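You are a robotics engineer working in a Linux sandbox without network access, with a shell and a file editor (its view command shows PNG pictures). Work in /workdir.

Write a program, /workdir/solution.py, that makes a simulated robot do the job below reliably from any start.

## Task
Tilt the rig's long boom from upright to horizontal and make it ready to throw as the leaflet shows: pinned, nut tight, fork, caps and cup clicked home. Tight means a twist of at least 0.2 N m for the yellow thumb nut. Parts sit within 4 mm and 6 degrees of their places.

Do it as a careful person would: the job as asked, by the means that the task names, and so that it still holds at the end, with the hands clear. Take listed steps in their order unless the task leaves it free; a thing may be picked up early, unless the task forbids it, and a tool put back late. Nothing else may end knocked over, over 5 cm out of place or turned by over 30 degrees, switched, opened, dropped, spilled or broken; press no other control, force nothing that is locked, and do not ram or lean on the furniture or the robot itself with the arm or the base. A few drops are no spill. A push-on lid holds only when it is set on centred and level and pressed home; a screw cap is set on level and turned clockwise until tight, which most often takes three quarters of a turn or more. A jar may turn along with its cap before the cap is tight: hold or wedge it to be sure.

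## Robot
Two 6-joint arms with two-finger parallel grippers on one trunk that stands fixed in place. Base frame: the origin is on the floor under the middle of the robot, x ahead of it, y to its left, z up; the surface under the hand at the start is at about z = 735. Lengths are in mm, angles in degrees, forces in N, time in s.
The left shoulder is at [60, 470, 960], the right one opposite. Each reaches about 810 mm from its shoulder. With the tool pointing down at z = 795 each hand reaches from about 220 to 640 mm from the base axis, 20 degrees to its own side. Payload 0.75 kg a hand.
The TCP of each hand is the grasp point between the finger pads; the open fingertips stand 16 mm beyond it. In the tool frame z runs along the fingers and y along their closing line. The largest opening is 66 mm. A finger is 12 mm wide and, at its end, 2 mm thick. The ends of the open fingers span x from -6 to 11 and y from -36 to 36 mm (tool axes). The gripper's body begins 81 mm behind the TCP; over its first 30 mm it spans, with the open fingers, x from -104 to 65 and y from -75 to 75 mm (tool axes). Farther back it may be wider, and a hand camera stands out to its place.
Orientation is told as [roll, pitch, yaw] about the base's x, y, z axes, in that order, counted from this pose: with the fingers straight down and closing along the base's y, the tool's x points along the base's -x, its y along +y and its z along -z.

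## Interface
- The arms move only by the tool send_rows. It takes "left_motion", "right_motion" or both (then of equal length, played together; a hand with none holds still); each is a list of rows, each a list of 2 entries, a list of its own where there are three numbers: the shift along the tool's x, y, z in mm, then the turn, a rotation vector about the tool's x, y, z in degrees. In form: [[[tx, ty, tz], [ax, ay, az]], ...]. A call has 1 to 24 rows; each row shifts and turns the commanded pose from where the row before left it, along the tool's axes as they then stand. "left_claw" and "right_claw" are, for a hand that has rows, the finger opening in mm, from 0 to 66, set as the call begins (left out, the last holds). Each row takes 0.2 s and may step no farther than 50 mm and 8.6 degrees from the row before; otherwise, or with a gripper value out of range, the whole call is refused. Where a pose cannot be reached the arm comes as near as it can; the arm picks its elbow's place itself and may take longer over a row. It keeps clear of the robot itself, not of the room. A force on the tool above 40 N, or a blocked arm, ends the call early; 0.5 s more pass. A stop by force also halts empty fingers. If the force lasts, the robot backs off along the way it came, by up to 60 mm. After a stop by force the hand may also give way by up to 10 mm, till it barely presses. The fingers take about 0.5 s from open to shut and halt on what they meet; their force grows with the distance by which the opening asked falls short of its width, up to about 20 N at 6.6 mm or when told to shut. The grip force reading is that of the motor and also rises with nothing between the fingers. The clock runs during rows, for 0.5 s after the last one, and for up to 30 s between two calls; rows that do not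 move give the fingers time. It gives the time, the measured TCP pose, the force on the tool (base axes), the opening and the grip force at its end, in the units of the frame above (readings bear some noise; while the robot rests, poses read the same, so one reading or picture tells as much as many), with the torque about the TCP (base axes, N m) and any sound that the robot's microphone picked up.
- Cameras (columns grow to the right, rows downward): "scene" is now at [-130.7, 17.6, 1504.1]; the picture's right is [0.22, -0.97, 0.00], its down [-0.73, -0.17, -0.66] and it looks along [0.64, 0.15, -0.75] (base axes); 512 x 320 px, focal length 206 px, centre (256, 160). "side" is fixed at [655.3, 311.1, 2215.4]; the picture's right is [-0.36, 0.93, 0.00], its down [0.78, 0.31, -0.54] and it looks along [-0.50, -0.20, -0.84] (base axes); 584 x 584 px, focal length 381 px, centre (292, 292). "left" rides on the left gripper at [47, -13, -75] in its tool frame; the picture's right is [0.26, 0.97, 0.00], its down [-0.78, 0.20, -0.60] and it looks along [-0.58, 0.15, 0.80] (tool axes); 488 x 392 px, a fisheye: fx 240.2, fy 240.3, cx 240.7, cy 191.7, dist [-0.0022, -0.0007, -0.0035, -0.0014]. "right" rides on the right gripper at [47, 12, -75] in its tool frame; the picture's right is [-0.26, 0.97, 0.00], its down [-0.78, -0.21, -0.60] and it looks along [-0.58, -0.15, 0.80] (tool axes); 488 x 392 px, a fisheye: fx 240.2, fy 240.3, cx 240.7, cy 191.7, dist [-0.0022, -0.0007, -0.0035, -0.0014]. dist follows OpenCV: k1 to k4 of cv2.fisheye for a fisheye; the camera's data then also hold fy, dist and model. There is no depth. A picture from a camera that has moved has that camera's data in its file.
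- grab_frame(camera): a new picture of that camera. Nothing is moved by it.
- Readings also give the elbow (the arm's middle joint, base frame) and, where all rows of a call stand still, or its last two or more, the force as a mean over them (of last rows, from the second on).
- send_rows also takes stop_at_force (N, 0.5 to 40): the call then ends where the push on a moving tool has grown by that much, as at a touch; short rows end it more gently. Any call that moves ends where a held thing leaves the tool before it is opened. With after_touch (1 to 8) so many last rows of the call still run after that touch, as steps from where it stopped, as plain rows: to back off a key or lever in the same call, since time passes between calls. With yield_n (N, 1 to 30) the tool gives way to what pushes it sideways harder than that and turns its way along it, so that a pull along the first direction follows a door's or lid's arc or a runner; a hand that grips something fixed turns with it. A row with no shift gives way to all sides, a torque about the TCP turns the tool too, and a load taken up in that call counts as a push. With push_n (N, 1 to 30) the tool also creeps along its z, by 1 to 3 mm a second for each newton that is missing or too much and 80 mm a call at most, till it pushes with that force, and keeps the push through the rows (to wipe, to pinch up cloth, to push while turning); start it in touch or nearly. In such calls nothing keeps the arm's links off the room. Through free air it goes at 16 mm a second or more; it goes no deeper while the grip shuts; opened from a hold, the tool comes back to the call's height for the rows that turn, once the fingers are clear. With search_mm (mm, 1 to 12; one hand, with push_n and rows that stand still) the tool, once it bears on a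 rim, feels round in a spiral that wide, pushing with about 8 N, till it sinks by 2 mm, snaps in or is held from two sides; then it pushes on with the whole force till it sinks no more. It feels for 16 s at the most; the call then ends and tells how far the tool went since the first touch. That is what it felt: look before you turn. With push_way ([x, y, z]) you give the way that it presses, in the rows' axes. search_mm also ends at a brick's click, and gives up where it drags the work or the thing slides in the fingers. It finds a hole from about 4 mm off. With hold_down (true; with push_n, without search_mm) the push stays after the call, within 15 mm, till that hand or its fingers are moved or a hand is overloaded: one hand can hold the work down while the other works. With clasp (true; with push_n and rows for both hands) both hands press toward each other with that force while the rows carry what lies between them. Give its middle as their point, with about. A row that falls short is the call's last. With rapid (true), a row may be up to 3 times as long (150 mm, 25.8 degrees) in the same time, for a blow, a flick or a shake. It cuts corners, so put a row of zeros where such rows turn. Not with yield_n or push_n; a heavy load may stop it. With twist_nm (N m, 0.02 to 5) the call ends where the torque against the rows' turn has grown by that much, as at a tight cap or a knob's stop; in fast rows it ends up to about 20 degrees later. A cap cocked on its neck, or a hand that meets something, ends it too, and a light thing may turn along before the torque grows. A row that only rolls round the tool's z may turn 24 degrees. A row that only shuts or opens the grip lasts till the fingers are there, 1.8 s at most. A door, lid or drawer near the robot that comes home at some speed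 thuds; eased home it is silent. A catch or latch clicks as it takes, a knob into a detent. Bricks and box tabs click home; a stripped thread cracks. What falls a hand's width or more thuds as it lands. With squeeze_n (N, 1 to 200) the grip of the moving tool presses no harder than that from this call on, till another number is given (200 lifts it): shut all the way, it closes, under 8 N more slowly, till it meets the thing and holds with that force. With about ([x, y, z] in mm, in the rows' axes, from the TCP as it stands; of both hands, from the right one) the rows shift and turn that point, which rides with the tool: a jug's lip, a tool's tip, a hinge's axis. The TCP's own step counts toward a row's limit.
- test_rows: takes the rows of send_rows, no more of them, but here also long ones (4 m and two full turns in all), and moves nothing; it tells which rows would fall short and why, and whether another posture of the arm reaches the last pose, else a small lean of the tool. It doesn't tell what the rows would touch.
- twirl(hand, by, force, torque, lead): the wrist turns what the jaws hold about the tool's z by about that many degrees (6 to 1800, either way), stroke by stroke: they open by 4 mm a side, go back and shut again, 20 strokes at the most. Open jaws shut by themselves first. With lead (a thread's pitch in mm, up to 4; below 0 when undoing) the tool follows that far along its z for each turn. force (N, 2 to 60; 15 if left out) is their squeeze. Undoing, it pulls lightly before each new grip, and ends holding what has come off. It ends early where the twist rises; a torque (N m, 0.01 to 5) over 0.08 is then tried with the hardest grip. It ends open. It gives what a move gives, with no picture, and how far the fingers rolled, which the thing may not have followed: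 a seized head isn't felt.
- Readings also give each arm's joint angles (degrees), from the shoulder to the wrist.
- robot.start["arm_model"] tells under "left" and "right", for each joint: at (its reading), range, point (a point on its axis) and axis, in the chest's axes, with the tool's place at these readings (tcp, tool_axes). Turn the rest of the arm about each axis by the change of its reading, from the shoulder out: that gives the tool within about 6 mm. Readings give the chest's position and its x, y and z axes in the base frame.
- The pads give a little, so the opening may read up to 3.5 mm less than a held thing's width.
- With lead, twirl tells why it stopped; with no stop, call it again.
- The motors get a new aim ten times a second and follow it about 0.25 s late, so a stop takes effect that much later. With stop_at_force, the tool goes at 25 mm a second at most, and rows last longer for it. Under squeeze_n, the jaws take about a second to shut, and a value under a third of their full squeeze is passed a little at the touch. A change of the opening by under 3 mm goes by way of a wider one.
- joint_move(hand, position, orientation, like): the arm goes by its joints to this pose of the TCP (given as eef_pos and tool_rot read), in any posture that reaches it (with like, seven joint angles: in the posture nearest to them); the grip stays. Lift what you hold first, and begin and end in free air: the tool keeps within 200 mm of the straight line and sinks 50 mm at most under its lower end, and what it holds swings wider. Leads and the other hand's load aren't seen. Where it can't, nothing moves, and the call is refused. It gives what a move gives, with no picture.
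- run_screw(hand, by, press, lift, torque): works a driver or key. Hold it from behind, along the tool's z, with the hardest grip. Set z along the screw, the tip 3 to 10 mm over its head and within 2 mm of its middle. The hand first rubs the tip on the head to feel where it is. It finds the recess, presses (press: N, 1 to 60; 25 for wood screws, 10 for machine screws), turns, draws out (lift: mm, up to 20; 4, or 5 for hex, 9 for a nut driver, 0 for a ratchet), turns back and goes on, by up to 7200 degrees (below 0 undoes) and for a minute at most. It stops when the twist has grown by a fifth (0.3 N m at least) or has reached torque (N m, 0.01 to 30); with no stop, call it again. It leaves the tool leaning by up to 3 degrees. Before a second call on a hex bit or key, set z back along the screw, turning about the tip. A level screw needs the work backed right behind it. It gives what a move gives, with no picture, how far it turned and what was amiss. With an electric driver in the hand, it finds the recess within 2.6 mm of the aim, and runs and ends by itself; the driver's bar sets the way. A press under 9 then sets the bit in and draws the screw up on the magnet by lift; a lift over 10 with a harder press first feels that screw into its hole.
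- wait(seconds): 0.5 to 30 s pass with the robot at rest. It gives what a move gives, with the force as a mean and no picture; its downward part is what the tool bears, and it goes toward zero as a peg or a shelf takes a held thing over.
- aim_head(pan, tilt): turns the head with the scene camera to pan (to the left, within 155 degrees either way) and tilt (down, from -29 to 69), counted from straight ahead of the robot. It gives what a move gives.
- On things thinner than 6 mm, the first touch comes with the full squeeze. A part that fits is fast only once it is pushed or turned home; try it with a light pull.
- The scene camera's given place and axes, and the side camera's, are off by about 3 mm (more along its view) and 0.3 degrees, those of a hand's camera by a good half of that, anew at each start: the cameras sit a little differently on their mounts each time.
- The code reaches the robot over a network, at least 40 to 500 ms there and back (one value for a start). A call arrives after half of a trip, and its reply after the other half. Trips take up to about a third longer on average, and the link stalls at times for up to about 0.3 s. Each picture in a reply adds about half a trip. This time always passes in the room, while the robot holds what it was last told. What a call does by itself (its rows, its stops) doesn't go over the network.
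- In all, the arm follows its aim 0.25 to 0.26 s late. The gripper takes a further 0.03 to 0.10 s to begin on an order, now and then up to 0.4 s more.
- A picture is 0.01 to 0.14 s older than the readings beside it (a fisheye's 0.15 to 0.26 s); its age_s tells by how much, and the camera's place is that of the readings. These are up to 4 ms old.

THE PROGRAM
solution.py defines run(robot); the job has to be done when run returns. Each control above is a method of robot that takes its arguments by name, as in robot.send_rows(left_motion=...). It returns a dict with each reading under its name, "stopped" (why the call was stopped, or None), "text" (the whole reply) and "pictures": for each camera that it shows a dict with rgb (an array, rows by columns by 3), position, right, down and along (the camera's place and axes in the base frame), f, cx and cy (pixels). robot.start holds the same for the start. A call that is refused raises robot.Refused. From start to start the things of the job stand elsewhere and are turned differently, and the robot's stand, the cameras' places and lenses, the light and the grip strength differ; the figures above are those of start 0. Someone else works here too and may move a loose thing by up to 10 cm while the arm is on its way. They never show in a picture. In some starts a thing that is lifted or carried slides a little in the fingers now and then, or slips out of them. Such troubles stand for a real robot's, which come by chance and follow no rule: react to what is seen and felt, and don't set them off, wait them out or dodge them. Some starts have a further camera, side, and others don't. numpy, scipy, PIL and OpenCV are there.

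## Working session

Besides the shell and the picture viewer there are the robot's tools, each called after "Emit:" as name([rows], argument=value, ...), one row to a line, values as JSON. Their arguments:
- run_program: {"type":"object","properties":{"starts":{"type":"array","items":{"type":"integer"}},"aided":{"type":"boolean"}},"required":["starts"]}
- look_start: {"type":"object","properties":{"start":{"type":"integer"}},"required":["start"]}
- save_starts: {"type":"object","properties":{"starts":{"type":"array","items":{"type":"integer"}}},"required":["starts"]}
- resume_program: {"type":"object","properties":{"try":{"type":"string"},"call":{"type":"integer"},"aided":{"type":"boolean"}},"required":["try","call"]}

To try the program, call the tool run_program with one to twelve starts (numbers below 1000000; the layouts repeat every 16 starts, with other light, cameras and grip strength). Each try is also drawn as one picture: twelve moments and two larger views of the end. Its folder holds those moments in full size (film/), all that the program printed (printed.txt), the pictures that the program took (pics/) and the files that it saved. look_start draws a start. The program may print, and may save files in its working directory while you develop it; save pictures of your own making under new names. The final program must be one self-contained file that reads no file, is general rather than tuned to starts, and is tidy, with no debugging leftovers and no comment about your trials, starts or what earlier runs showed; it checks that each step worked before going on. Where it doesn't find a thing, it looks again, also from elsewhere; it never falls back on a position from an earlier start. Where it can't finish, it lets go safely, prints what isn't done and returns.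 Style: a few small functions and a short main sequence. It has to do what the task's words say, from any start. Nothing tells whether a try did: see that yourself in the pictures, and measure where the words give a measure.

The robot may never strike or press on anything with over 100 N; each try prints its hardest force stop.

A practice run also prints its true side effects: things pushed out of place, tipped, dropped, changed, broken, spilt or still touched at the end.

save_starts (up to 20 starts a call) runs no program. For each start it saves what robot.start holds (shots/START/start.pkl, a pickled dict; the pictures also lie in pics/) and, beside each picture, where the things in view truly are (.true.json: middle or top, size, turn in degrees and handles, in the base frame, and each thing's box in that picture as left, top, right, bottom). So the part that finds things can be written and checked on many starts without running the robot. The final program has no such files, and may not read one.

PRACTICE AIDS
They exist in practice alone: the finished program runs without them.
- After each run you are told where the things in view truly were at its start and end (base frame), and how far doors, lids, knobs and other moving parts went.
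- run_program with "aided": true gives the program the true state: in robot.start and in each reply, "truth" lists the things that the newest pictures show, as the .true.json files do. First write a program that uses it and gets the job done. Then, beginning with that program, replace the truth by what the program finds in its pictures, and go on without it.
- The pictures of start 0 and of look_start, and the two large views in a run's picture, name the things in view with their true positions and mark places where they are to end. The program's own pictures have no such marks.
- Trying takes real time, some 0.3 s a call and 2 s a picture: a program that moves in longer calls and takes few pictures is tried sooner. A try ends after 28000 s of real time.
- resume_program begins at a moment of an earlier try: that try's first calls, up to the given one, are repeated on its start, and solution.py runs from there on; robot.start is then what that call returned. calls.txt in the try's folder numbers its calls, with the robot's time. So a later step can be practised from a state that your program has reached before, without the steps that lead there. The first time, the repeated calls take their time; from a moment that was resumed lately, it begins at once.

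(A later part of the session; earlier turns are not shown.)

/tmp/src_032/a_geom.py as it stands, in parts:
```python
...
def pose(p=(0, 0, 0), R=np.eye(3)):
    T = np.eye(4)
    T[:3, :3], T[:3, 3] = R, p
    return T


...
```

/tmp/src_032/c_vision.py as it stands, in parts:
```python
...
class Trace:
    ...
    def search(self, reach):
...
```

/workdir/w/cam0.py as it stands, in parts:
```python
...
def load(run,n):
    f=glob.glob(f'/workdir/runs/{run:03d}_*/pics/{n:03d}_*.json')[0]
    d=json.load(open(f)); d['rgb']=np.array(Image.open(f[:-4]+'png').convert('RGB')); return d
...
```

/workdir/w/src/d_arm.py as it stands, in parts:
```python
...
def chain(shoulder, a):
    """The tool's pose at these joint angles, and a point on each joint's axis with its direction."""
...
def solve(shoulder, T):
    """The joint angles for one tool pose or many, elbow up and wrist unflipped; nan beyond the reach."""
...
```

```bash
cd /workdir/w; cat src/f_see.py
```

```text
from e_world import *


# ---------------------------------------------------------------- finding things in pictures

def table_grid(step):
    x, y = np.mgrid[170:800:step, -750:750:step]
    return np.dstack([x, y, np.full(x.shape, TABLE)])


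def find_fixtures(world, view):
    """Find the table's top, the rig, the leaflet and the wooden holder in a picture from the head."""
    grid = table_grid(5)
    wood = sample(view.odd(), view.pixels(grid)) < 0.5
    _, patches, sizes, _ = cv2.connectedComponentsWithStats(cv2.erode(wood.astype(np.uint8), np.ones((3, 3), np.uint8)))
    if len(sizes) < 2 or sizes[1:, 4].max() < 4000:
        return False
    world.zone = ConvexHull(grid[patches == 1 + sizes[1:, 4].argmax()][:, :2]).equations
    spots = table_grid(10).reshape(-1, 3)
    spots = spots[world.in_zone(spots, 40) & (np.abs(spots[:, 1]) < 450) & (spots[:, 0] < 700)]
    share, rig = sweep(view, [(world.rig.shape, SAME), (world.boom.shape, shift(z=100) @ turn(X * -world.tilt))], spots, range(-90, 91, 6))
    if share < 0.6:
        return False
    world.rig.pose, heading = rig, untwist(rig)[5]
    world.set_boom(world.tilt)
    spots = table_grid(7).reshape(-1, 3)
    spots, local = spots[world.in_zone(spots)], carry(inv(rig), spots[world.in_zone(spots)])
    plain = copy.copy(view)
    plain.smooth = np.dstack([view.odd() * 150 + 50] * 3)
    for thing, picture, where, least in ((world.leaflet, plain, (local[:, 0] > 40) & (np.abs(local[:, 1]) < 400), 0.5),
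                                         (world.holder, view, (local[:, 0] < 100) & (np.abs(local[:, 1] + 400) < 170), 0.45)):
        share, T = sweep(picture, [(thing.shape, SAME)], spots[where], heading + np.arange(-40, 41, 4))
        thing.pose = T if share > least else None
    return True


def cover(view, image, body, places):
    """The mean of the image over a body's points, for each place: a point and a turn about the upright."""
    points = body @ np.swapaxes(spin(2, places[:, 3]), 1, 2) + places[:, None, :3]
    return sample(image, view.pixels(points)).mean(axis=1)


def guesses(world, view, part, seed):
    """Poses in which the part covers the seed, and as much of its colour as it can."""
    rng, found, pixel = np.random.default_rng(0), [], view.pixels(seed)
    image = cv2.GaussianBlur(np.where(view.free, view.tint(part.shape.colour), np.float32(0.5)), (0, 0), 0.8)
    grounds = {world.ground(seed + d) for d in (0, 20 * X, -20 * X, -50 * X, 20 * Y, -20 * Y)}
    for rest, ground in itertools.product(part.rests, grounds):
        body, spins = carry(rest, part.shape.inner), part.round and abs(rest[2, 2]) > 0.9
        yaws = np.zeros(1) if spins else np.arange(0, 360, min(20, 500 / part.shape.size))
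        places = view.on_level(pixel, ground + body[:, 2:]) - body @ np.swapaxes(spin(2, yaws), 1, 2)
        places = np.c_[places.reshape(-1, 3), np.repeat(yaws, len(body))]
        for k in peaks(cover(view, image, body, places), places / [40, 40, 1, 60], 1 if spins else 3):
            place = places[k]
            for spread in (4, 2, 1):
                tried = place + rng.normal(size=(60, 4)) * spread * [1, 1, 0, 0 if spins else 50 / part.shape.size]
                scores = cover(view, image, body, tried)
                place = tried[np.argsort(-scores)[:5]].mean(axis=0)
            T = pose(place[:3]) @ turn(Z * place[3]) @ rest
            if world.ground(carry(T, part.shape.middle)) == ground:
                found.append((scores.max(), T))
    best = max([score for score, _ in found], default=0)
    return [T for score, T in found if score > max(0.75 * best, 0.42)]


def sharpness(view, point):
    """Pixels to the millimetre."""
    return view.focal[0] / np.linalg.norm(point - view.pose[:3, 3])


def judge(view, shape, T, blockers):
    """How well the picture bears out a shape at this pose in colour and edges, how much of it shows, and the edges it explains."""
    local, scale, tint = inv(view.pose) @ T, sharpness(view, carry(T, shape.middle)), view.tint(shape.colour)
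    trace, inner = Trace(view, shape, local, blockers, 2), carry(local, shape.inner)
    rim, inner = trace.weight * (trace.kind == 1), inner[view.open_to(inner, blockers)]
    if rim.sum() < 1 or len(inner) < 5:
        return 0.0, 0.0, 0.0
    spill = rim @ sample(tint, [trace.pixels + trace.normal * np.clip(4 * scale, 2, 7)])[0] / rim.sum()
    colour = sample(tint, [view.project(inner)]).mean() - 0.8 * spill
    colour, share = np.clip(colour / 0.8, 0, 1), trace.share(local)
    return colour * share / 0.75, trace.shown, colour * (share - 0.3) * trace.weight.sum()


def refine(world, view, part, T):
    """The judgement of the pose near this one that best fits the picture's edges, and that pose."""
    middle, back = carry(T, part.shape.middle), inv(view.pose)
    blockers = world.blockers(view.pose, middle, part.shape.size, [part])
    reach = round(np.clip(4 * sharpness(view, middle), 2, 8))
    x = fit([(view, part.shape, lambda x: back @ on_table(T, x), lambda x: blockers)], (4, 4, 8), reaches=(reach, 2))[0]
    return (*judge(view, part.shape, on_table(T, x), blockers), on_table(T, x))


def best_merit(view, point):
    return np.interp(sharpness(view, point), (0, 0.3, 1.2), (0, 0.1, 1))


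def sighting(world, view, part, starts, least=0.4):
    """The merit of the best fit from these poses, which is 0 if the picture bears out none, and its pose.

    A row of holes also fits a hole or two out of step, so the best fits are tried again from there.
    """
    fits = [refine(world, view, part, T) for T in starts]
    for quality, _, _, T in sorted(fits, key=lambda one: -one[2])[:3]:
        step = T[:3, :3] @ part.pitch * [1, 1, 0]
        if quality > least and np.linalg.norm(step) > 5:
            fits += [refine(world, view, part, moved(T, k * step)) for k in (-2, -1, 1, 2)]
    fits = [(explained * part.odds(T) if explained > 0 else quality - 1, quality, shown, T) for quality, shown, explained, T in fits
            if quality > least and shown > 0.35
            and world.gap(part.shape, moved(T, 2 * Z), [other for other in world.loose() if other is part or other.merit < CLEAR], 0) > -4]
    _, quality, shown, T = max(fits, key=lambda one: one[0], default=(0, 0, 0, SAME))
    return min(quality, 1) ** 2 * shown * best_merit(view, T[:3, 3]), T


def seeds(world, view, part):
    """Places on the table where a patch of a part's colour and breadth stands out, the clearest first."""
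    grid, blur = table_grid(2) + 7 * Z, 0.17 * min(np.sort(part.shape.high - part.shape.low)[1], 40)
    top = sample(np.pad(view.tint(part.shape.colour) * view.free, 1), view.pixels(grid) + 1)
    patch = cv2.GaussianBlur(top, (0, 0), blur / 1.4) - 0.8 * cv2.GaussianBlur(top, (0, 0), blur * 2.5)
    tops = (patch > 0.15) & (patch == cv2.dilate(patch, np.ones((7, 7), np.uint8)))
    found, back = grid[tops][np.argsort(-patch[tops])], inv(view.pose)
    found = found[world.in_zone(found, -10) & (np.linalg.norm(found - world.rig.pose[:3, 3], axis=1) < world.range)]
    return found[view.open_to(carry(back, found + 3 * unit(view.pose[:3, 3] - found)),
                              [(thing.shape, back @ thing.pose, 1) for thing in world.sure([part])])]


def track(world, view, part, afresh):
    """Whether a part shows where it was. Its pose is bettered, or forgotten if it is plainly gone."""
    middle = part.middle()
    shown = Trace(view, part.shape, inv(view.pose) @ part.pose, world.blockers(view.pose, middle, part.shape.size, [part]), 0).shown
    if shown < 0.35 or (best_merit(view, middle) * shown < 0.6 * part.merit and not afresh):
        return False
    least = 0.25 if part.merit > 0.3 else 0.4
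    merit, T = sighting(world, view, part, [part.pose])
    if afresh or merit == 0 or part.merit < 0.5 * best_merit(view, middle) * shown:
        merit, T = sighting(world, view, part, [part.pose] + guesses(world, view, part, middle), least)
    if merit > 0.7 * part.merit or (merit > CLEAR and (afresh or np.linalg.norm(T[:3, 3] - part.pose[:3, 3]) > 6)):
        part.pose, part.merit = T, merit
    elif merit > 0 and afresh:
        part.pose = T
    elif merit == 0 and shown > 0.65 and sharpness(view, middle) > 0.6:
        part.lose()
    return merit > 0


def notice(world, view, parts, afresh=None):
    """Bring the places of these loose parts up to date, and look for those that are missing. Returns those that show."""
    shown = [part for part in parts if part.pose is not None and track(world, view, part, part is afresh)]
    for part in sorted(parts, key=lambda part: (part.shape.colour in (BLACK, WHITE, GREY), -part.shape.size, part.merit)):
        if part in shown or part.merit >= CLEAR:
            continue
        tried = []
        for seed in seeds(world, view, part):
            if len(tried) < 4 and all(np.linalg.norm(seed - other) > 0.6 * part.shape.size for other in tried):
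                tried.append(seed)
                merit, T = sighting(world, view, part, guesses(world, view, part, seed))
                if merit > part.merit and not world.taken(part, T):
                    part.pose, part.merit = T, merit
                    shown.append(part)
                if part.merit > 0.5 * best_merit(view, seed):
                    break
    return shown


def locate(world, arm):
    """Correct the arm's errors, and the boom's tilt, by what its camera shows of the rig."""
    view, guess = arm.view, arm.view.pose
    places = {world.rig: lambda x: world.rig.pose, world.boom: lambda x: world.boom_at(world.tilt + x[6])}

    def terms(camera):
        def term(thing):
            near = world.sure([thing, world.leaflet, world.stand])
            return view, thing.shape, lambda x: inv(camera(x)) @ places[thing](x), lambda x: [
                (other.shape, inv(camera(x)) @ other.pose, 1.0) for other in near]
        return [term(thing) for thing in places]

    def search(spread):
        far = np.linalg.norm(world.rig.middle() - guess[:3, 3])
        limit = 2 * np.sqrt(np.trace(spread[3:, 3:]) + np.trace(spread[:3, :3]) / (far * RAD) ** 2)
        local = [inv(guess) @ thing.pose for thing in places]
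        traces = [Trace(view, thing.shape, T, reach=0) for thing, T in zip(places, local)]
        if sum(trace.weight.sum() for trace in traces) < 40:
            return []
        turns = swings(view, traces, local, min(limit, 8), 4 if limit > 4 else 1) if limit > 2 else []
        return [(np.r_[0, 0, 0, swing, 0], (8, 5, 3, 2)) for swing in turns] + [(np.zeros(7), (6, 3, 2))]

    amount, (change,) = arm.learn(lambda error: arm.tool(error=error) @ arm.lens(error), terms, search, [0.3])
    world.set_boom(world.tilt + change)
    arm.sightings += amount > 150
    arm.aimed()
    return amount


def look(world, arm, parts=(), afresh=None):
    """Take a picture with the hand's camera and learn from it. Returns those of the loose parts that show."""
    view = arm.photo()
    locate(world, arm)
    return notice(world, view, parts, afresh)


def outlook(world, arm, a, points):
    """How sharply the camera would show each point from this posture."""
    view = copy.copy(arm.view)
    view.pose = arm.tool(a) @ arm.lens()
    back, rays = inv(view.pose), view.pose[:3, 3] - points
    far = np.linalg.norm(rays, axis=1)
    seen = view.open_to(carry(back, points + 6 * unit(rays)), [(thing.shape, back @ thing.pose, 0) for thing in world.known() if thing.fixed])
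    return seen * view.focal[0] / far * np.clip(rays[:, 2] / far / 0.6, 0.2, 1)


def vantage(world, arm, points, weights, distance):
    """A posture, well clear of everything, from which the camera shows the most of these points, and its worth."""
    rng, n = world.rng, 500
    targets = points[rng.choice(len(points), n, p=weights / weights.sum())]
    heading = np.arctan2(*(targets - arm.shoulder)[:, 1::-1].T) / RAD + rng.normal(size=n) * 35
    R = spin(2, heading) @ spin(1, -rng.uniform(-15, 45, n)) @ DOWN @ spin(2, rng.normal(size=n) * 35)
    sight = unit(np.c_[rng.uniform(-0.45, 0.45, n), rng.uniform(-0.65, -0.1, n), np.ones(n)]) * distance * rng.uniform(0.8, 1.6, (n, 1))
    T = np.tile(np.eye(4), (n, 1, 1))
    T[:, :3, :3], T[:, :3, 3] = R, targets - np.einsum("nij,nj->ni", R, carry(arm.lens(), sight))
    postures = arm.angles(T)
    postures = postures[(strain(postures) < 2) & (T[:, 2, 3] > world.ceiling() + 50)][:130]
    marks = carry(world.rig.pose, world.rig.shape.points[::25])
    worths = []
    for a in postures:
        sharp = np.minimum(outlook(world, arm, a, np.vstack([points, marks])) * distance / arm.view.focal[0], 1)
        worth = sharp[:len(points)] ** 2 @ weights / weights.sum() * (0.6 + 0.4 * min(2 * sharp[len(points):].mean(), 1))
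        worths.append(worth * np.exp(-0.1 * strain(a) - np.linalg.norm(a - arm.a) / 700))
    for k in np.argsort(worths)[::-1]:
        if world.room(arm, postures[k], 66, enough=40) >= 35:
            return postures[k], worths[k]
    return None, 0.0


def go(world, arm, goal, claw=None):
    """Take the arm through free air to a posture, after the other arm has made way."""
    for other in world.arms:
        if other is not arm and other.body.pose is None:
            park(world, other)
    travel(world, arm, goal, claw)


def travel(world, arm, goal, claw=None):
    if arm.adrift:
        arm.anchor()
    path = route(world, arm, goal, max(arm.opening, claw or 0))
    arm.move(path, 25 if arm.held else 36, claw=claw)
    arm.anchor()


def park(world, arm):
    if np.abs(arm.a - arm.home).max() > 6:
        travel(world, arm, arm.home)


def inspect(world, points, arms):
    """Look at these points from the best place that one of these arms reaches. Returns that arm."""
    goal, worth, arm = max([(*vantage(world, arm, points, np.ones(len(points)), 230), arm) for arm in arms], key=lambda one: one[1])
    if worth > 0:
        go(world, arm, goal, 66)
    look(world, arm, world.loose())
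    return arm


def survey(world, parts, near=None, merit=CLEAR, looks=12):
    """Look round the table, first near this place, till these parts have shown clearly."""
    if all(part.merit >= merit for part in parts):
        return
    points = table_grid(30).reshape(-1, 3) + 12 * Z
    points = points[world.in_zone(points, 5) & (np.linalg.norm(points - world.rig.pose[:3, 3], axis=1) < world.range)]
    points = points[[world.gap(SPECK, pose(point), world.loose(), 0) >= 0 for point in points]]
    unseen = np.exp(-np.linalg.norm(points - (world.rig.middle() if near is None else near), axis=1) / (400 if near is None else 100))
    for _ in range(looks):
        missing = [part for part in parts if part.merit < merit]
        if not missing:
            return
        hints = np.array([part.middle() for part in missing if part.pose is not None]).reshape(-1, 3)
        weights = np.r_[unseen / unseen.sum() * (len(missing) - len(hints) + 0.1), np.ones(len(hints))]
        choices = [(*vantage(world, arm, np.vstack([points, hints]), weights, 230), arm) for arm in world.arms if not arm.held]
        goal, worth, arm = max(choices, key=lambda one: one[1] * (1 if np.abs(one[2].a - one[2].home).max() < 6 else 1.3))
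        if worth > 0:
            go(world, arm, goal, 66)
            look(world, arm, world.loose())
            unseen *= 1 - 0.9 * np.minimum(outlook(world, arm, arm.a, points) / 0.8, 1) ** 2


def begin(robot):
    """Clear the head's view, find the rig and the parts, and let each arm learn its errors."""
    world = World([Arm(robot, side) for side in ("left", "right")])
    for arm in world.arms:
        arm.learn_mount()
        arm.anchor()
        T = arm.tool()
        arm.follow([arm.angles(pose((240, T[1, 3] - 60 * arm.sign, max(T[2, 3], 1010)), T[:3, :3])), arm.home])
    for pan, tilt in ((0, 52), (12, 46), (-12, 58)):
        robot.aim_head(pan=pan, tilt=tilt)
        view = View(robot.grab_frame(camera="scene")["pictures"]["scene"])
        if find_fixtures(world, view):
            break
    else:
        raise Trouble("the rig is not to be seen")
    notice(world, view, world.parts)
    for arm, _ in itertools.product(world.arms, range(5)):
        if arm.sightings < 2:
            inspect(world, carry(world.rig.pose, world.rig.shape.points[::12]), [arm])
    survey(world, world.parts)
    return world
```

```bash
cd /workdir/w; cat > /tmp/x.py <<'E'
import sys; sys.path[:0]=['/workdir/w','/workdir/w/src']
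import pickle,numpy as np
np.set_printoptions(suppress=True,linewidth=200,precision=1)
from h_work import *
for s in (93,109):
  L=pickle.load(open(f'/workdir/runs/033_start{s}/log.pkl','rb'))
  j=[i for i in range(len(L)) if 'heard: pop' in L[i][2].get('text','')][0]
  for i in range(j-9,j+2):
    c,k,r=L[i][:3]
    if 'left_eef_pos' not in r: continue
    R=Rotation.from_euler('xyz',r['left_tool_rot'],degrees=True).as_matrix()@DOWN
    d=R@np.sum([x[0] for x in k.get('left_motion',[[[0,0,0]]])],axis=0)
    print(i,c[:9],d,np.array(r['left_eef_pos']),r['left_wrist_force'],r['left_wrist_torque'])
E
python - < /tmp/x.py
cat > /tmp/blk.py <<'E'
import re,glob,sys,collections
D=collections.defaultdict(list)
for f in sorted(glob.glob('/workdir/runs/%s_start*/trace.txt'%sys.argv[1])):
    s=re.search(r'start(\d+)',f).group(1); part=None; last=None
    for l in open(f):
        if l.startswith('#####'): part=l.split()[-1]
        m=re.match(r'\s+n \[[^]]*\] \[([^]]*)\] (\S+)',l) or re.match(r'\s+seek \[([^]]*)\] (\S+)',l)
        if m: last=[float(x) for x in m.group(1).split()]
        if l.startswith('< lead_in'): D[part,l.split()[2]].append('%s:%.1f'%(s,last[0 if part=='pin' else 2]) if l.split()[2]=='False' else '%.1f'%last[0 if part=='pin' else 2])
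for k in sorted(D): print(k,len(D[k]),' '.join(D[k] if k[1]=='False' else sorted(D[k],key=float)))
E
python /tmp/blk.py '03[13]'
```

```text
714 send_rows [-0.5 -0.5  0.7] [462.4 152.3 904. ] [-4.3, 2.7, 0.5] [0.05, 0.15, -0.11]
715 send_rows [-3.5  1.2  3.6] [461.1 152.  903.1] [7.3, -2.8, 2.4] [0.07, 0.11, -0.12]
716 send_rows [ 0.1 -0.  -3.3] [461.1 151.5 902.1] [7.0, -3.9, 2.5] [-0.01, 0.14, -0.04]
717 send_rows [ 0.8  2.  -2.2] [460.9 151.2 900.7] [4.9, -4.0, 1.7] [0.01, 0.05, -0.02]
718 send_rows [-0.1  0.8 -1.5] [461.  151.2 900.6] [4.9, -4.0, 2.3] [0.03, 0.16, -0.06]
719 send_rows [-0.2  0.8 -1.4] [461.4 150.9 897.9] [9.8, -7.2, 1.7] [0.21, 0.27, -0.04]
720 send_rows [-0.4  0.9  0.7] [461.4 150.9 897.9] [11.4, -8.8, 1.1] [0.22, 0.23, 0.01]
721 send_rows [-0.3  0.9  0.3] [461.3 151.  897.7] [16.2, -10.7, 2.1] [0.28, 0.23, -0.04]
722 send_rows [-0.3  1.3  1.7] [461.2 151.  897.7] [18.1, -13.6, 2.7] [0.26, 0.21, -0.02]
723 send_rows [-0.3  1.   1.5] [461.  152.5 896.2] [16.7, -13.3, -7.3] [-0.27, 0.01, 0.03]
724 send_rows [ 3.7 -7.2  0.7] [461.2 155.  894. ] [2.5, -1.3, -0.9] [0.14, 0.16, -0.11]
778 send_rows [-0.6  0.9 -2.7] [461.  151.3 912.6] [1.4, -2.1, 2.4] [0.1, 0.13, -0.09]
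779 send_rows [-0.4  0.5 -3.6] [460.5 151.6 909.1] [1.7, -0.6, 3.6] [0.1, 0.09, -0.12]
780 send_rows [-0.1  0.3 -3.2] [460.5 152.4 906.5] [2.4, -1.3, 5.2] [0.09, 0.21, -0.11]
781 send_rows [ 0.1  0.2 -1.7] [460.6 152.3 906.5] [-2.3, 2.3, 5.8] [0.08, 0.2, -0.08]
782 send_rows [ 0.2  0.2 -1.5] [461.3 151.4 904.6] [0.6, -1.7, 2.9] [0.0, 0.15, -0.09]
783 send_rows [-0.4  0.9  0.7] [461.3 151.2 903.4] [4.5, -4.4, 2.8] [0.06, 0.13, -0.1]
784 send_rows [-0.5  0.3 -1.2] [461.5 150.9 901. ] [9.6, -7.0, 3.7] [0.16, 0.15, -0.08]
785 send_rows [-0.3  0.9  0.4] [461.5 150.9 901. ] [8.1, -7.8, 4.3] [0.13, -0.02, 0.01]
786 send_rows [-0.7  0.6  1.2] [461.4 151.  900.9] [14.7, -10.5, 4.8] [0.14, 0.05, -0.07]
787 send_rows [-0.7 -0.5 -2. ] [460.9 156.5 896.4] [4.5, 0.4, -0.7] [-0.02, -0.2, 0.07]
788 send_rows [4.2 0.3 6.2] [459.8 157.4 895.6] [2.0, -0.9, -1.1] [0.03, 0.2, -0.05]
('ball', 'True') 20 -2.9 -2.9 -2.7 -2.7 -2.6 -2.6 -2.5 -2.3 -2.3 -2.2 -2.1 -2.0 -1.8 -1.7 -1.7 -1.7 -1.4 -0.7 0.1 0.7
('cap', 'True') 46 -2.5 -2.4 -2.4 -2.4 -2.4 -2.4 -2.3 -2.3 -2.2 -2.2 -2.2 -2.2 -2.1 -2.1 -2.0 -2.0 -2.0 -1.9 -1.9 -1.9 -1.8 -1.8 -1.8 -1.7 -1.7 -1.4 -1.4 -1.3 -1.1 -1.0 -1.0 -1.0 -0.9 -0.9 -0.9 -0.9 -0.8 -0.7 -0.7 -0.7 -0.6 -0.6 -0.5 -0.3 -0.2 -0.0
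('cup', 'False') 1 70:-6.8
('cup', 'True') 23 -6.9 -6.8 -6.8 -6.7 -6.6 -6.5 -6.5 -6.5 -6.3 -6.3 -6.3 -6.3 -6.2 -6.2 -6.1 -6.0 -6.0 -6.0 -5.8 -5.7 -5.5 -5.3 -5.1
('disc', 'False') 3 45:-9.6 99:-6.9 99:-7.3
('disc', 'True') 69 -1.3 -1.3 -1.3 -1.2 -1.1 -1.1 -1.1 -1.0 -1.0 -1.0 -0.9 -0.8 -0.8 -0.8 -0.8 -0.7 -0.6 -0.6 -0.6 -0.6 -0.6 -0.5 -0.5 -0.5 -0.5 -0.3 -0.2 -0.2 -0.2 -0.1 -0.1 -0.1 -0.1 -0.1 0.2 0.3 0.3 0.3 0.4 0.5 0.5 0.7 0.7 0.7 0.8 0.9 1.2 1.4 1.5 1.6 1.9 1.9 1.9 2.0 2.1 2.1 2.2 2.2 2.2 2.2 2.4 2.5 2.6 2.7 2.7 2.7 2.8 2.8 2.9
('extension', 'False') 2 99:-18.4 99:-17.2
('extension', 'True') 23 -1.3 -1.3 -1.2 -1.2 -1.1 -1.1 -1.0 -0.9 -0.9 -0.8 -0.8 -0.8 -0.7 -0.7 -0.7 -0.6 -0.6 -0.5 -0.3 0.4 0.6 0.6 0.9
('fork', 'True') 24 -2.4 -2.4 -2.3 -2.3 -2.3 -2.0 -2.0 -2.0 -1.8 -1.8 -1.7 -1.4 -1.4 -1.3 -1.2 -1.0 -0.8 -0.7 -0.5 -0.3 0.9 1.0 1.1 1.1
('nut', 'False') 24 47:-4.5 47:-4.5 51:-3.9 51:-4.2 68:-4.3 68:-4.5 68:-4.7 68:-4.6 68:-4.5 109:-2.9 109:-2.7 109:-2.0 109:-5.0 109:-2.5 109:-2.8 109:-8.2 93:-2.4 93:-2.3 93:-2.4 93:-7.6 93:-2.5 93:-2.4 93:-2.4 99:-4.9
('nut', 'True') 24 -1.3 -1.2 -1.2 -1.2 -1.1 -1.1 -1.1 -1.0 -0.9 -0.9 -0.7 -0.6 -0.5 -0.4 -0.3 -0.3 -0.3 -0.3 -0.2 -0.1 0.3 0.5 0.5 1.9
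('pin', 'False') 1 70:39.1
('pin', 'True') 24 -3.3 -0.3 -0.3 -0.1 0.0 0.1 0.1 0.3 0.3 0.3 0.5 0.6 0.8 0.8 0.8 1.0 1.0 1.0 1.1 1.1 1.1 1.1 1.1 1.2
```

```bash
cd /workdir/w; cat > /tmp/x.py <<'E'
import sys; sys.path[:0]=['/workdir/w','/workdir/w/src']
import pickle,numpy as np
np.set_printoptions(suppress=True,linewidth=200,precision=2)
from h_work import *
def TT(p,r): return pose(p,Rotation.from_euler('xyz',r,degrees=True).as_matrix()@DOWN)
for s in (98,93,109,86,101,105):
  L=pickle.load(open(f'/workdir/runs/033_start{s}/log.pkl','rb'))
  for side,sg in (('left',1),('right',-1)):
    sh=np.array([60,470.*sg,960]); D=[];Tau=[];G=[]
    for i in range(len(L)):
        c,k,r=L[i][:3]
        if c=='joint_move' and k['hand']==side and not r['stopped']:
            cmd=solve(sh,TT(k['position'],k['orientation']))
            if i+1<len(L) and L[i+1][0]=='wait': r=L[i+1][2]
            else: continue
            a=solve(sh,TT(r[side+'_eef_pos'],r[side+'_tool_rot']))
            T,P,A=chain(sh,a)
            tau=np.cross(A,T[:3,3]-P)@r[side+'_wrist_force']/1000+A@r[side+'_wrist_torque']
            e,w,t=(np.vstack([P[2:4],T[:3,3]])-sh)@np.cross(A[1],Z)/1000
            sag=np.array([0,-2.05*(.89*e+.75*w+.35*t),-.35,0,0,0])
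            D.append(cmd-a-sag);Tau.append(tau);G.append([e,w,t])
    D=np.array(D);Tau=np.array(Tau);G=np.array(G)
    fits=[np.linalg.lstsq(np.c_[Tau[:,j],np.ones(len(D))],D[:,j],rcond=None)[0] for j in range(6)]
    res=D+Tau/STIFFNESS/RAD
    print(s,side,len(D),'K',np.array([-1/f[0]/RAD for f in fits]).round(),'sdD',D.std(0),'res mean',res.mean(0),'sd',res.std(0))
E
python - < /tmp/x.py
```

```text
98 left 102 K [ 594. 1656.  346.  302. -907.   76.] sdD [0.13 0.84 0.42 0.19 0.3  0.22] res mean [0.   0.64 0.09 0.04 0.64 0.  ] sd [0.65 0.85 0.32 0.82 2.23 0.27]
98 right 46 K [ 1965.  1925.   361.    99. -1880.  -565.] sdD [0.13 0.84 0.42 0.22 0.28 0.24] res mean [ 0.16  0.77  0.18 -0.19  0.89  0.  ] sd [0.63 0.87 0.32 0.72 2.39 0.3 ]
93 left 22 K [1394.   81.  512.   84.  365.   21.] sdD [0.14 0.99 0.23 0.26 0.31 0.31] res mean [ 0.08  0.57  0.11  0.18  0.99 -0.03] sd [0.69 0.83 0.25 0.95 1.18 0.31]
93 right 28 K [-2517.   101.   379.   364.  1470.    15.] sdD [0.11 0.99 0.34 0.25 0.27 0.28] res mean [ 0.11  0.61  0.06 -0.05  0.36  0.05] sd [1.08 0.83 0.29 1.35 2.13 0.27]
109 left 33 K [    627.     112.     418.      88. -120955.      26.] sdD [0.12 0.97 0.34 0.2  0.26 0.24] res mean [-0.01  0.49  0.08  0.27  0.49  0.04] sd [0.49 0.88 0.32 0.89 1.72 0.24]
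109 right 30 K [-2284.    90.   293.  -212.   932.    16.] sdD [0.12 0.97 0.35 0.27 0.32 0.27] res mean [ 0.25  0.53  0.18 -0.48  0.03 -0.05] sd [1.06 0.82 0.2  1.46 2.02 0.26]
86 left 31 K [ 800. 1746.  340.   99. -723.   19.] sdD [0.13 0.8  0.4  0.19 0.3  0.21] res mean [ 0.1   0.8   0.08  0.28  0.77 -0.05] sd [0.44 0.82 0.29 0.81 1.96 0.2 ]
86 right 23 K [1720.  147.  462.   71. 1669.   24.] sdD [0.15 0.9  0.28 0.31 0.22 0.27] res mean [-0.08  0.66  0.18  0.06  0.78 -0.11] sd [0.61 0.87 0.29 1.01 2.02 0.28]
101 left 40 K [ 9966.   534.   422.    90. -1732.    71.] sdD [0.11 0.65 0.33 0.32 0.25 0.26] res mean [0.13 0.78 0.11 0.28 0.52 0.01] sd [0.83 0.65 0.31 1.28 1.86 0.3 ]
101 right 15 K [-3517.  -567.   336.  -333.  -804.    19.] sdD [0.08 0.52 0.4  0.22 0.25 0.29] res mean [0.01 1.   0.14 0.09 1.5  0.07] sd [1.28 0.58 0.29 1.07 2.08 0.28]
105 left 39 K [1269.  175.  468.   94. 1710.   36.] sdD [0.11 0.79 0.26 0.26 0.23 0.29] res mean [0.11 0.68 0.2  0.28 0.51 0.  ] sd [0.63 0.74 0.27 0.87 1.55 0.31]
105 right 15 K [ 710.  769.  288. 8623. -667.  -22.] sdD [0.11 0.72 0.43 0.18 0.31 0.17] res mean [ 0.17  0.96  0.13 -0.53  1.08  0.1 ] sd [0.65 0.73 0.29 0.77 1.76 0.29]
```

```bash
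cd /workdir/w; cat > /tmp/x.py <<'E'
import re,glob,sys,collections,numpy as np
D=collections.defaultdict(list)
for f in sorted(glob.glob('/workdir/runs/0[23]*_start*/trace.txt')):
    run=int(f.split('/')[-2][:3])
    if run<24: continue
    s=re.search(r'start(\d+)',f).group(1); part=None; prev=''
    for l in open(f):
        if l.startswith('#####'): part=l.split()[-1]; inn=False
        if l.startswith('< lead_in True'): inn=True
        m=re.match(r'\s+relax \[([^]]*)\]',l)
        if m and prev.startswith('> let_go') and (inn or part=='tighten'): D[part].append([float(x) for x in m.group(1).split()]+[run,int(s)]); inn=False
        prev=l
for k,v in D.items():
    v=np.array(v); o=np.argsort(-v[:,2])[:4]; print(k,len(v),'z pct',np.percentile(v[:,2],[5,50,90,97]).round(1),[tuple(x) for x in v[o].tolist()])
E
python - < /tmp/x.py; grep -c 'thud' ../runs/03[13]_start*/trace.txt | grep -v ':0'; grep -h -B3 'thud' ../runs/033_start*/trace.txt | grep -v '^ mv' | cut -c1-170 | head -60; grep -h 'STOP' ../runs/033_start10[15]/trace.txt | cut -c1-250
```

```text
fork 43 z pct [-0.3 -0.1  0.1  0.3] [(0.0, 0.1, 0.3, 28.0, 46.0), (-0.1, -0.1, 0.3, 31.0, 41.0), (-0.1, -0.0, 0.3, 33.0, 105.0), (0.1, 0.1, 0.1, 31.0, 47.0)]
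pin 43 z pct [-0.4 -0.1  0.1  0.1] [(-0.4, -0.2, 0.2, 27.0, 18.0), (0.0, 0.2, 0.1, 25.0, 21.0), (-0.0, -0.3, 0.1, 28.0, 34.0), (0.3, 0.2, 0.1, 28.0, 20.0)]
extension 42 z pct [-0.5  0.1  0.9  1.9] [(0.5, 0.4, 3.0, 27.0, 30.0), (0.8, 0.8, 2.0, 33.0, 95.0), (0.4, -0.2, 1.5, 31.0, 47.0), (0.0, 0.2, 1.1, 31.0, 56.0)]
cap 80 z pct [-0.3  0.2  1.1  2.1] [(-0.2, 0.5, 3.0, 25.0, 16.0), (0.0, 0.1, 2.4, 27.0, 21.0), (-0.2, 0.3, 2.1, 31.0, 44.0), (0.7, 0.8, 2.0, 28.0, 34.0)]
cup 38 z pct [-0.2  0.1  0.7  0.8] [(-0.3, 0.2, 1.0, 33.0, 105.0), (0.2, 0.1, 0.8, 31.0, 58.0), (-0.3, -0.3, 0.7, 25.0, 18.0), (0.3, -0.0, 0.7, 31.0, 41.0)]
disc 104 z pct [-0.9 -0.2  0.8  2.1] [(0.8, -0.9, 3.3, 29.0, 38.0), (1.1, -0.8, 2.9, 29.0, 38.0), (0.5, 0.2, 2.3, 29.0, 38.0), (0.4, 0.0, 2.1, 31.0, 55.0)]
nut 35 z pct [-1.   0.   0.3  1.5] [(0.8, -0.2, 3.4, 29.0, 38.0), (0.0, 0.0, 1.5, 33.0, 92.0), (0.1, -0.2, 1.3, 31.0, 55.0), (0.3, -0.0, 0.3, 31.0, 47.0)]
tighten 264 z pct [-0.1  0.1  0.3  1. ] [(3.0, -1.8, 8.6, 29.0, 38.0), (1.7, -1.1, 5.2, 33.0, 98.0), (-0.2, 0.5, 2.1, 31.0, 70.0), (-0.2, -0.7, 1.5, 33.0, 97.0)]
ball 28 z pct [-2.2 -0.3  0.4  0.7] [(0.3, 0.5, 1.4, 28.0, 22.0), (0.1, 0.2, 0.5, 28.0, 46.0), (-0.8, -0.1, 0.5, 33.0, 105.0), (0.5, 0.5, 0.4, 31.0, 41.0)]
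../runs/031_start51/trace.txt:1
../runs/033_start98/trace.txt:1
  glide -> True
> let_go
   relax [ 1.7 -1.1  5.2] [7.6, -4.3, 1.6] o 24.7
  HEARD left ['heard: thud'] 40.7 40.6
  STOP left send_rows [ -50.   55.   73.   85.   44. -119.] [-3.0, 2.4, 2.9] [-0.21, -0.13, -0.31] stopped in row 2 (left hand): it sank and bears again, or is held from two sides; the commanded pose is now the measured one
  STOP left send_rows [ -19.   39.   71.  -15.   63. -123.] [-1.7, 0.8, 1.5] [-0.16, -0.06, 0.05] stopped in row 2 (left hand): it sank and bears again, or is held from two sides; the commanded pose is now the measured one
  STOP left send_rows [ -19.   38.   71.  -16.   63. -124.] [2.2, 0.0, 3.7] [-0.04, 0.0, 0.03] stopped in row 2 (left hand): it sank and bears again, or is held from two sides; the commanded pose is now the measured one
  STOP left send_rows [ -19.   38.   69.  -14.   66. -125.] [3.1, -0.8, 4.4] [-0.02, 0.15, -0.08] stopped in row 2 (left hand): it sank and bears again, or is held from two sides; the commanded pose is now the measured one
  STOP left send_rows [-24.  46.  48.   1.  83. 145.] [9.3, -3.2, -2.1] [-0.09, 0.09, -0.05] stopped in row 14 (left hand): the force on the tool passed its limit at 55 N (the readings are from after the stop); the commande
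  STOP left send_rows [-48.  47.  55.  12.  73. -48.] [-6.9, 6.8, -0.5] [-0.18, -0.24, 0.0] stopped in row 2 (left hand): the force on the tool passed its limit at 40 N (the readings are from after the stop); the commanded
  STOP left send_rows [-20.  34.  76. -16.  71. -87.] [2.1, 0.1, 3.1] [0.09, 0.19, 0.01] stopped in row 2 (left hand): it sank and bears again, or is held from two sides; the commanded pose is now the measured one
  STOP left send_rows [-28.  34.  70.   2.  76. -38.] [1.2, -0.7, -0.8] [-0.01, 0.06, -0.18] stopped in row 16 (left hand): the torque grew by the amount asked; the commanded pose is now the measured one
```

```bash
cd /workdir; grep -B12 -A6 'passed its limit' runs/033_start101/trace.txt | sed 's/  */ /g' | cut -c1-170; echo; grep -B14 -A6 'passed its limit' runs/033_start105/trace.txt | sed 's/  */ /g'| cut -c1-170; cat > /tmp/x.py <<'E'
import sys; sys.path[:0]=['/workdir/w','/workdir/w/src']
import pickle,numpy as np
np.set_printoptions(suppress=True,linewidth=200,precision=1)
L=pickle.load(open(f'/workdir/runs/033_start101/log.pkl','rb'))
j=[i for i in range(len(L)) if 'passed its limit' in (L[i][2].get('stopped') or '')][0]
for i in range(j-60,j+2):
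    c,k,r=L[i][:3]
    if 'twist_nm' in k: print(i,c[:9],len(k['left_motion']),np.array(r['left_eef_pos']),r['left_wrist_force'],r['left_wrist_torque'],r['left_joint angles'][-1])
E
cd w; python - < /tmp/x.py
```

```text
look left 84 2.3s [ -24. 45. 45. -0. 92. -150.] 
 mv [ 0.2 0.8 -10.5] miss [-0.9 1.2 -5. ] dq [ 0.01 -0.06 1.05 0.18 -0.72 -0.04] [-1 -1 1 1 -1 1] F [13.8, -6.8, 1.0] o 42.1
 mv [ -0.9 1.1 -13.9] miss [ 1.9 -1.2 2.7] dq [ 0.17 0.44 -1.32 -0.53 0.75 -0.23] [-1 1 1 1 -1 1] F [-0.2, -0.8, 2.7] o 42.1
 glide 0 [ 1.8 -1.3 -4.3] rot [-0.4 0.4 -0.4]
 n [ 1.5 -1. -2.6] [-0.4 -0.2 -2.7] -2
 n [-0.3 -0.2 -1.6] [-0.4 -0.2 -2.3] 2
 n [-0.3 -0.2 -1.5] [ 0. -0.3 -0.5] 2
 glide -> True
> grip
< grip None 5s
 relax [-0.1 -0.1 -0. ] [6.9, -2.6, 2.6] o 24.3
 wring 0.08 lag 0.5 j6 -144 o 24.3 [7.0, -2.9, 2.3]
 STOP left send_rows [-24. 46. 48. 1. 83. 145.] [9.3, -3.2, -2.1] [-0.09, 0.09, -0.05] stopped in row 14 (left hand): the force on the tool passed its limit at 55 N (the 
 TROUBLE the left arm stopped: stopped in row 14 (left hand): the force on the tool passed its limit at 55 N (the readings are from after the stop); the commanded pose is
> let_go
 relax [ 0.1 0.2 -0.3] [4.7, -2.5, -2.8] o 0.0
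 mv [-1.7 0.6 24.9] miss [ 2.4 -1.3 6.9] dq [ 0. -0.55 -0.23 -0.05 -0.37 0.48] [ 0 -1 -1 0 1 0] F [-0.6, 0.6, -5.0] o 16.1
< let_go None 8s
 anchor [ 1.1 -0.2 5.4] 
 mv [-14.2 -1.5 2.9] miss [-2.7 1.9 -1.9] dq [ 0.05 -0.24 0.79 0.06 0.14 0.31] [-1 1 1 -1 1 -1] F [0.6, -0.2, 1.8] o 42.2

 n [0.3 0.4 0.4] [36.4 0.3 0.4] -4
 glide -> True
 glide 0.8 [36.4 -0.1 0. ] rot [ 0.1 -1.6 -0.9]
 n [ 4. -0. 0.] [35.4 0.3 -0. ] -4
 n [ 4. 0.3 -0. ] [31.9 -0.1 0. ] -4
 n [4. 0. 0.] [28.4 0.1 0.3] -4
 n [4. 0.2 0.3] [25.1 0.3 0.4] -3
 n [4. 0.3 0.3] [21.3 0.2 0.8] -4
 n [4. 0.2 0.6] [19.2 0.5 0.8] -4
 n [4. 0.5 0.6] [15.6 0.4 1.2] -4
 n [4. 0.3 0.9] [12.7 0.7 1.7] -5
 n [4. 0.6 1.4] [12.3 0.7 1.9] -5
 n [4. 0.6 1.5] [12. 0.8 1.7] -4
 n [ 4. -0. 0.] [11.7 1.4 2.2] -3
 STOP left send_rows [-48. 47. 55. 12. 73. -48.] [-6.9, 6.8, -0.5] [-0.18, -0.24, 0.0] stopped in row 2 (left hand): the force on the tool passed its limit at 40 N (the r
 TROUBLE the left arm stopped: stopped in row 2 (left hand): the force on the tool passed its limit at 40 N (the readings are from after the stop); the commanded pose is 
 mv [-44.3 0.2 -0.1] miss [ 0.3 -1.6 5.7] dq [-0.11 -0.32 -0.55 0.02 0.62 -0.2 ] [-1 -1 1 1 -1 -1] F [7.6, -10.6, -1.6] o 16.6
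 anchor [-1.4 -0.5 2.6] 
> line_up
 locate 169 [-0.1 0.3 -0.2 -0. 0. 0.1] tilt 0.11
look left 3.9s [-51. 40. 69. 12. 67. -53.] 
 feel 30 [ 0.2 0.1 0.3 0. -2.9 -0.3] 16/943 21/895 
787 send_rows 24 [560.4 243.6 901.1] [5.0, -3.4, 0.0] [-0.08, 0.21, 0.05] -38.4
788 send_rows 14 [560.1 243.9 900.6] [-2.3, -0.5, 0.3] [-0.21, -0.19, 0.05] -149.6
809 send_rows 24 [560.9 242.3 899.1] [17.9, -9.9, 6.7] [-0.17, 0.31, 0.03] -38.4
810 send_rows 14 [558.4 244.  898.6] [2.3, -0.7, 3.4] [-0.28, -0.19, 0.1] -149.8
829 send_rows 24 [559.8 245.3 899.6] [11.7, -5.9, 6.6] [0.11, 0.08, 0.39] -37.2
830 send_rows 14 [577.  244.3 901.4] [9.3, -3.2, -2.1] [-0.09, 0.09, -0.05] -144.8
```

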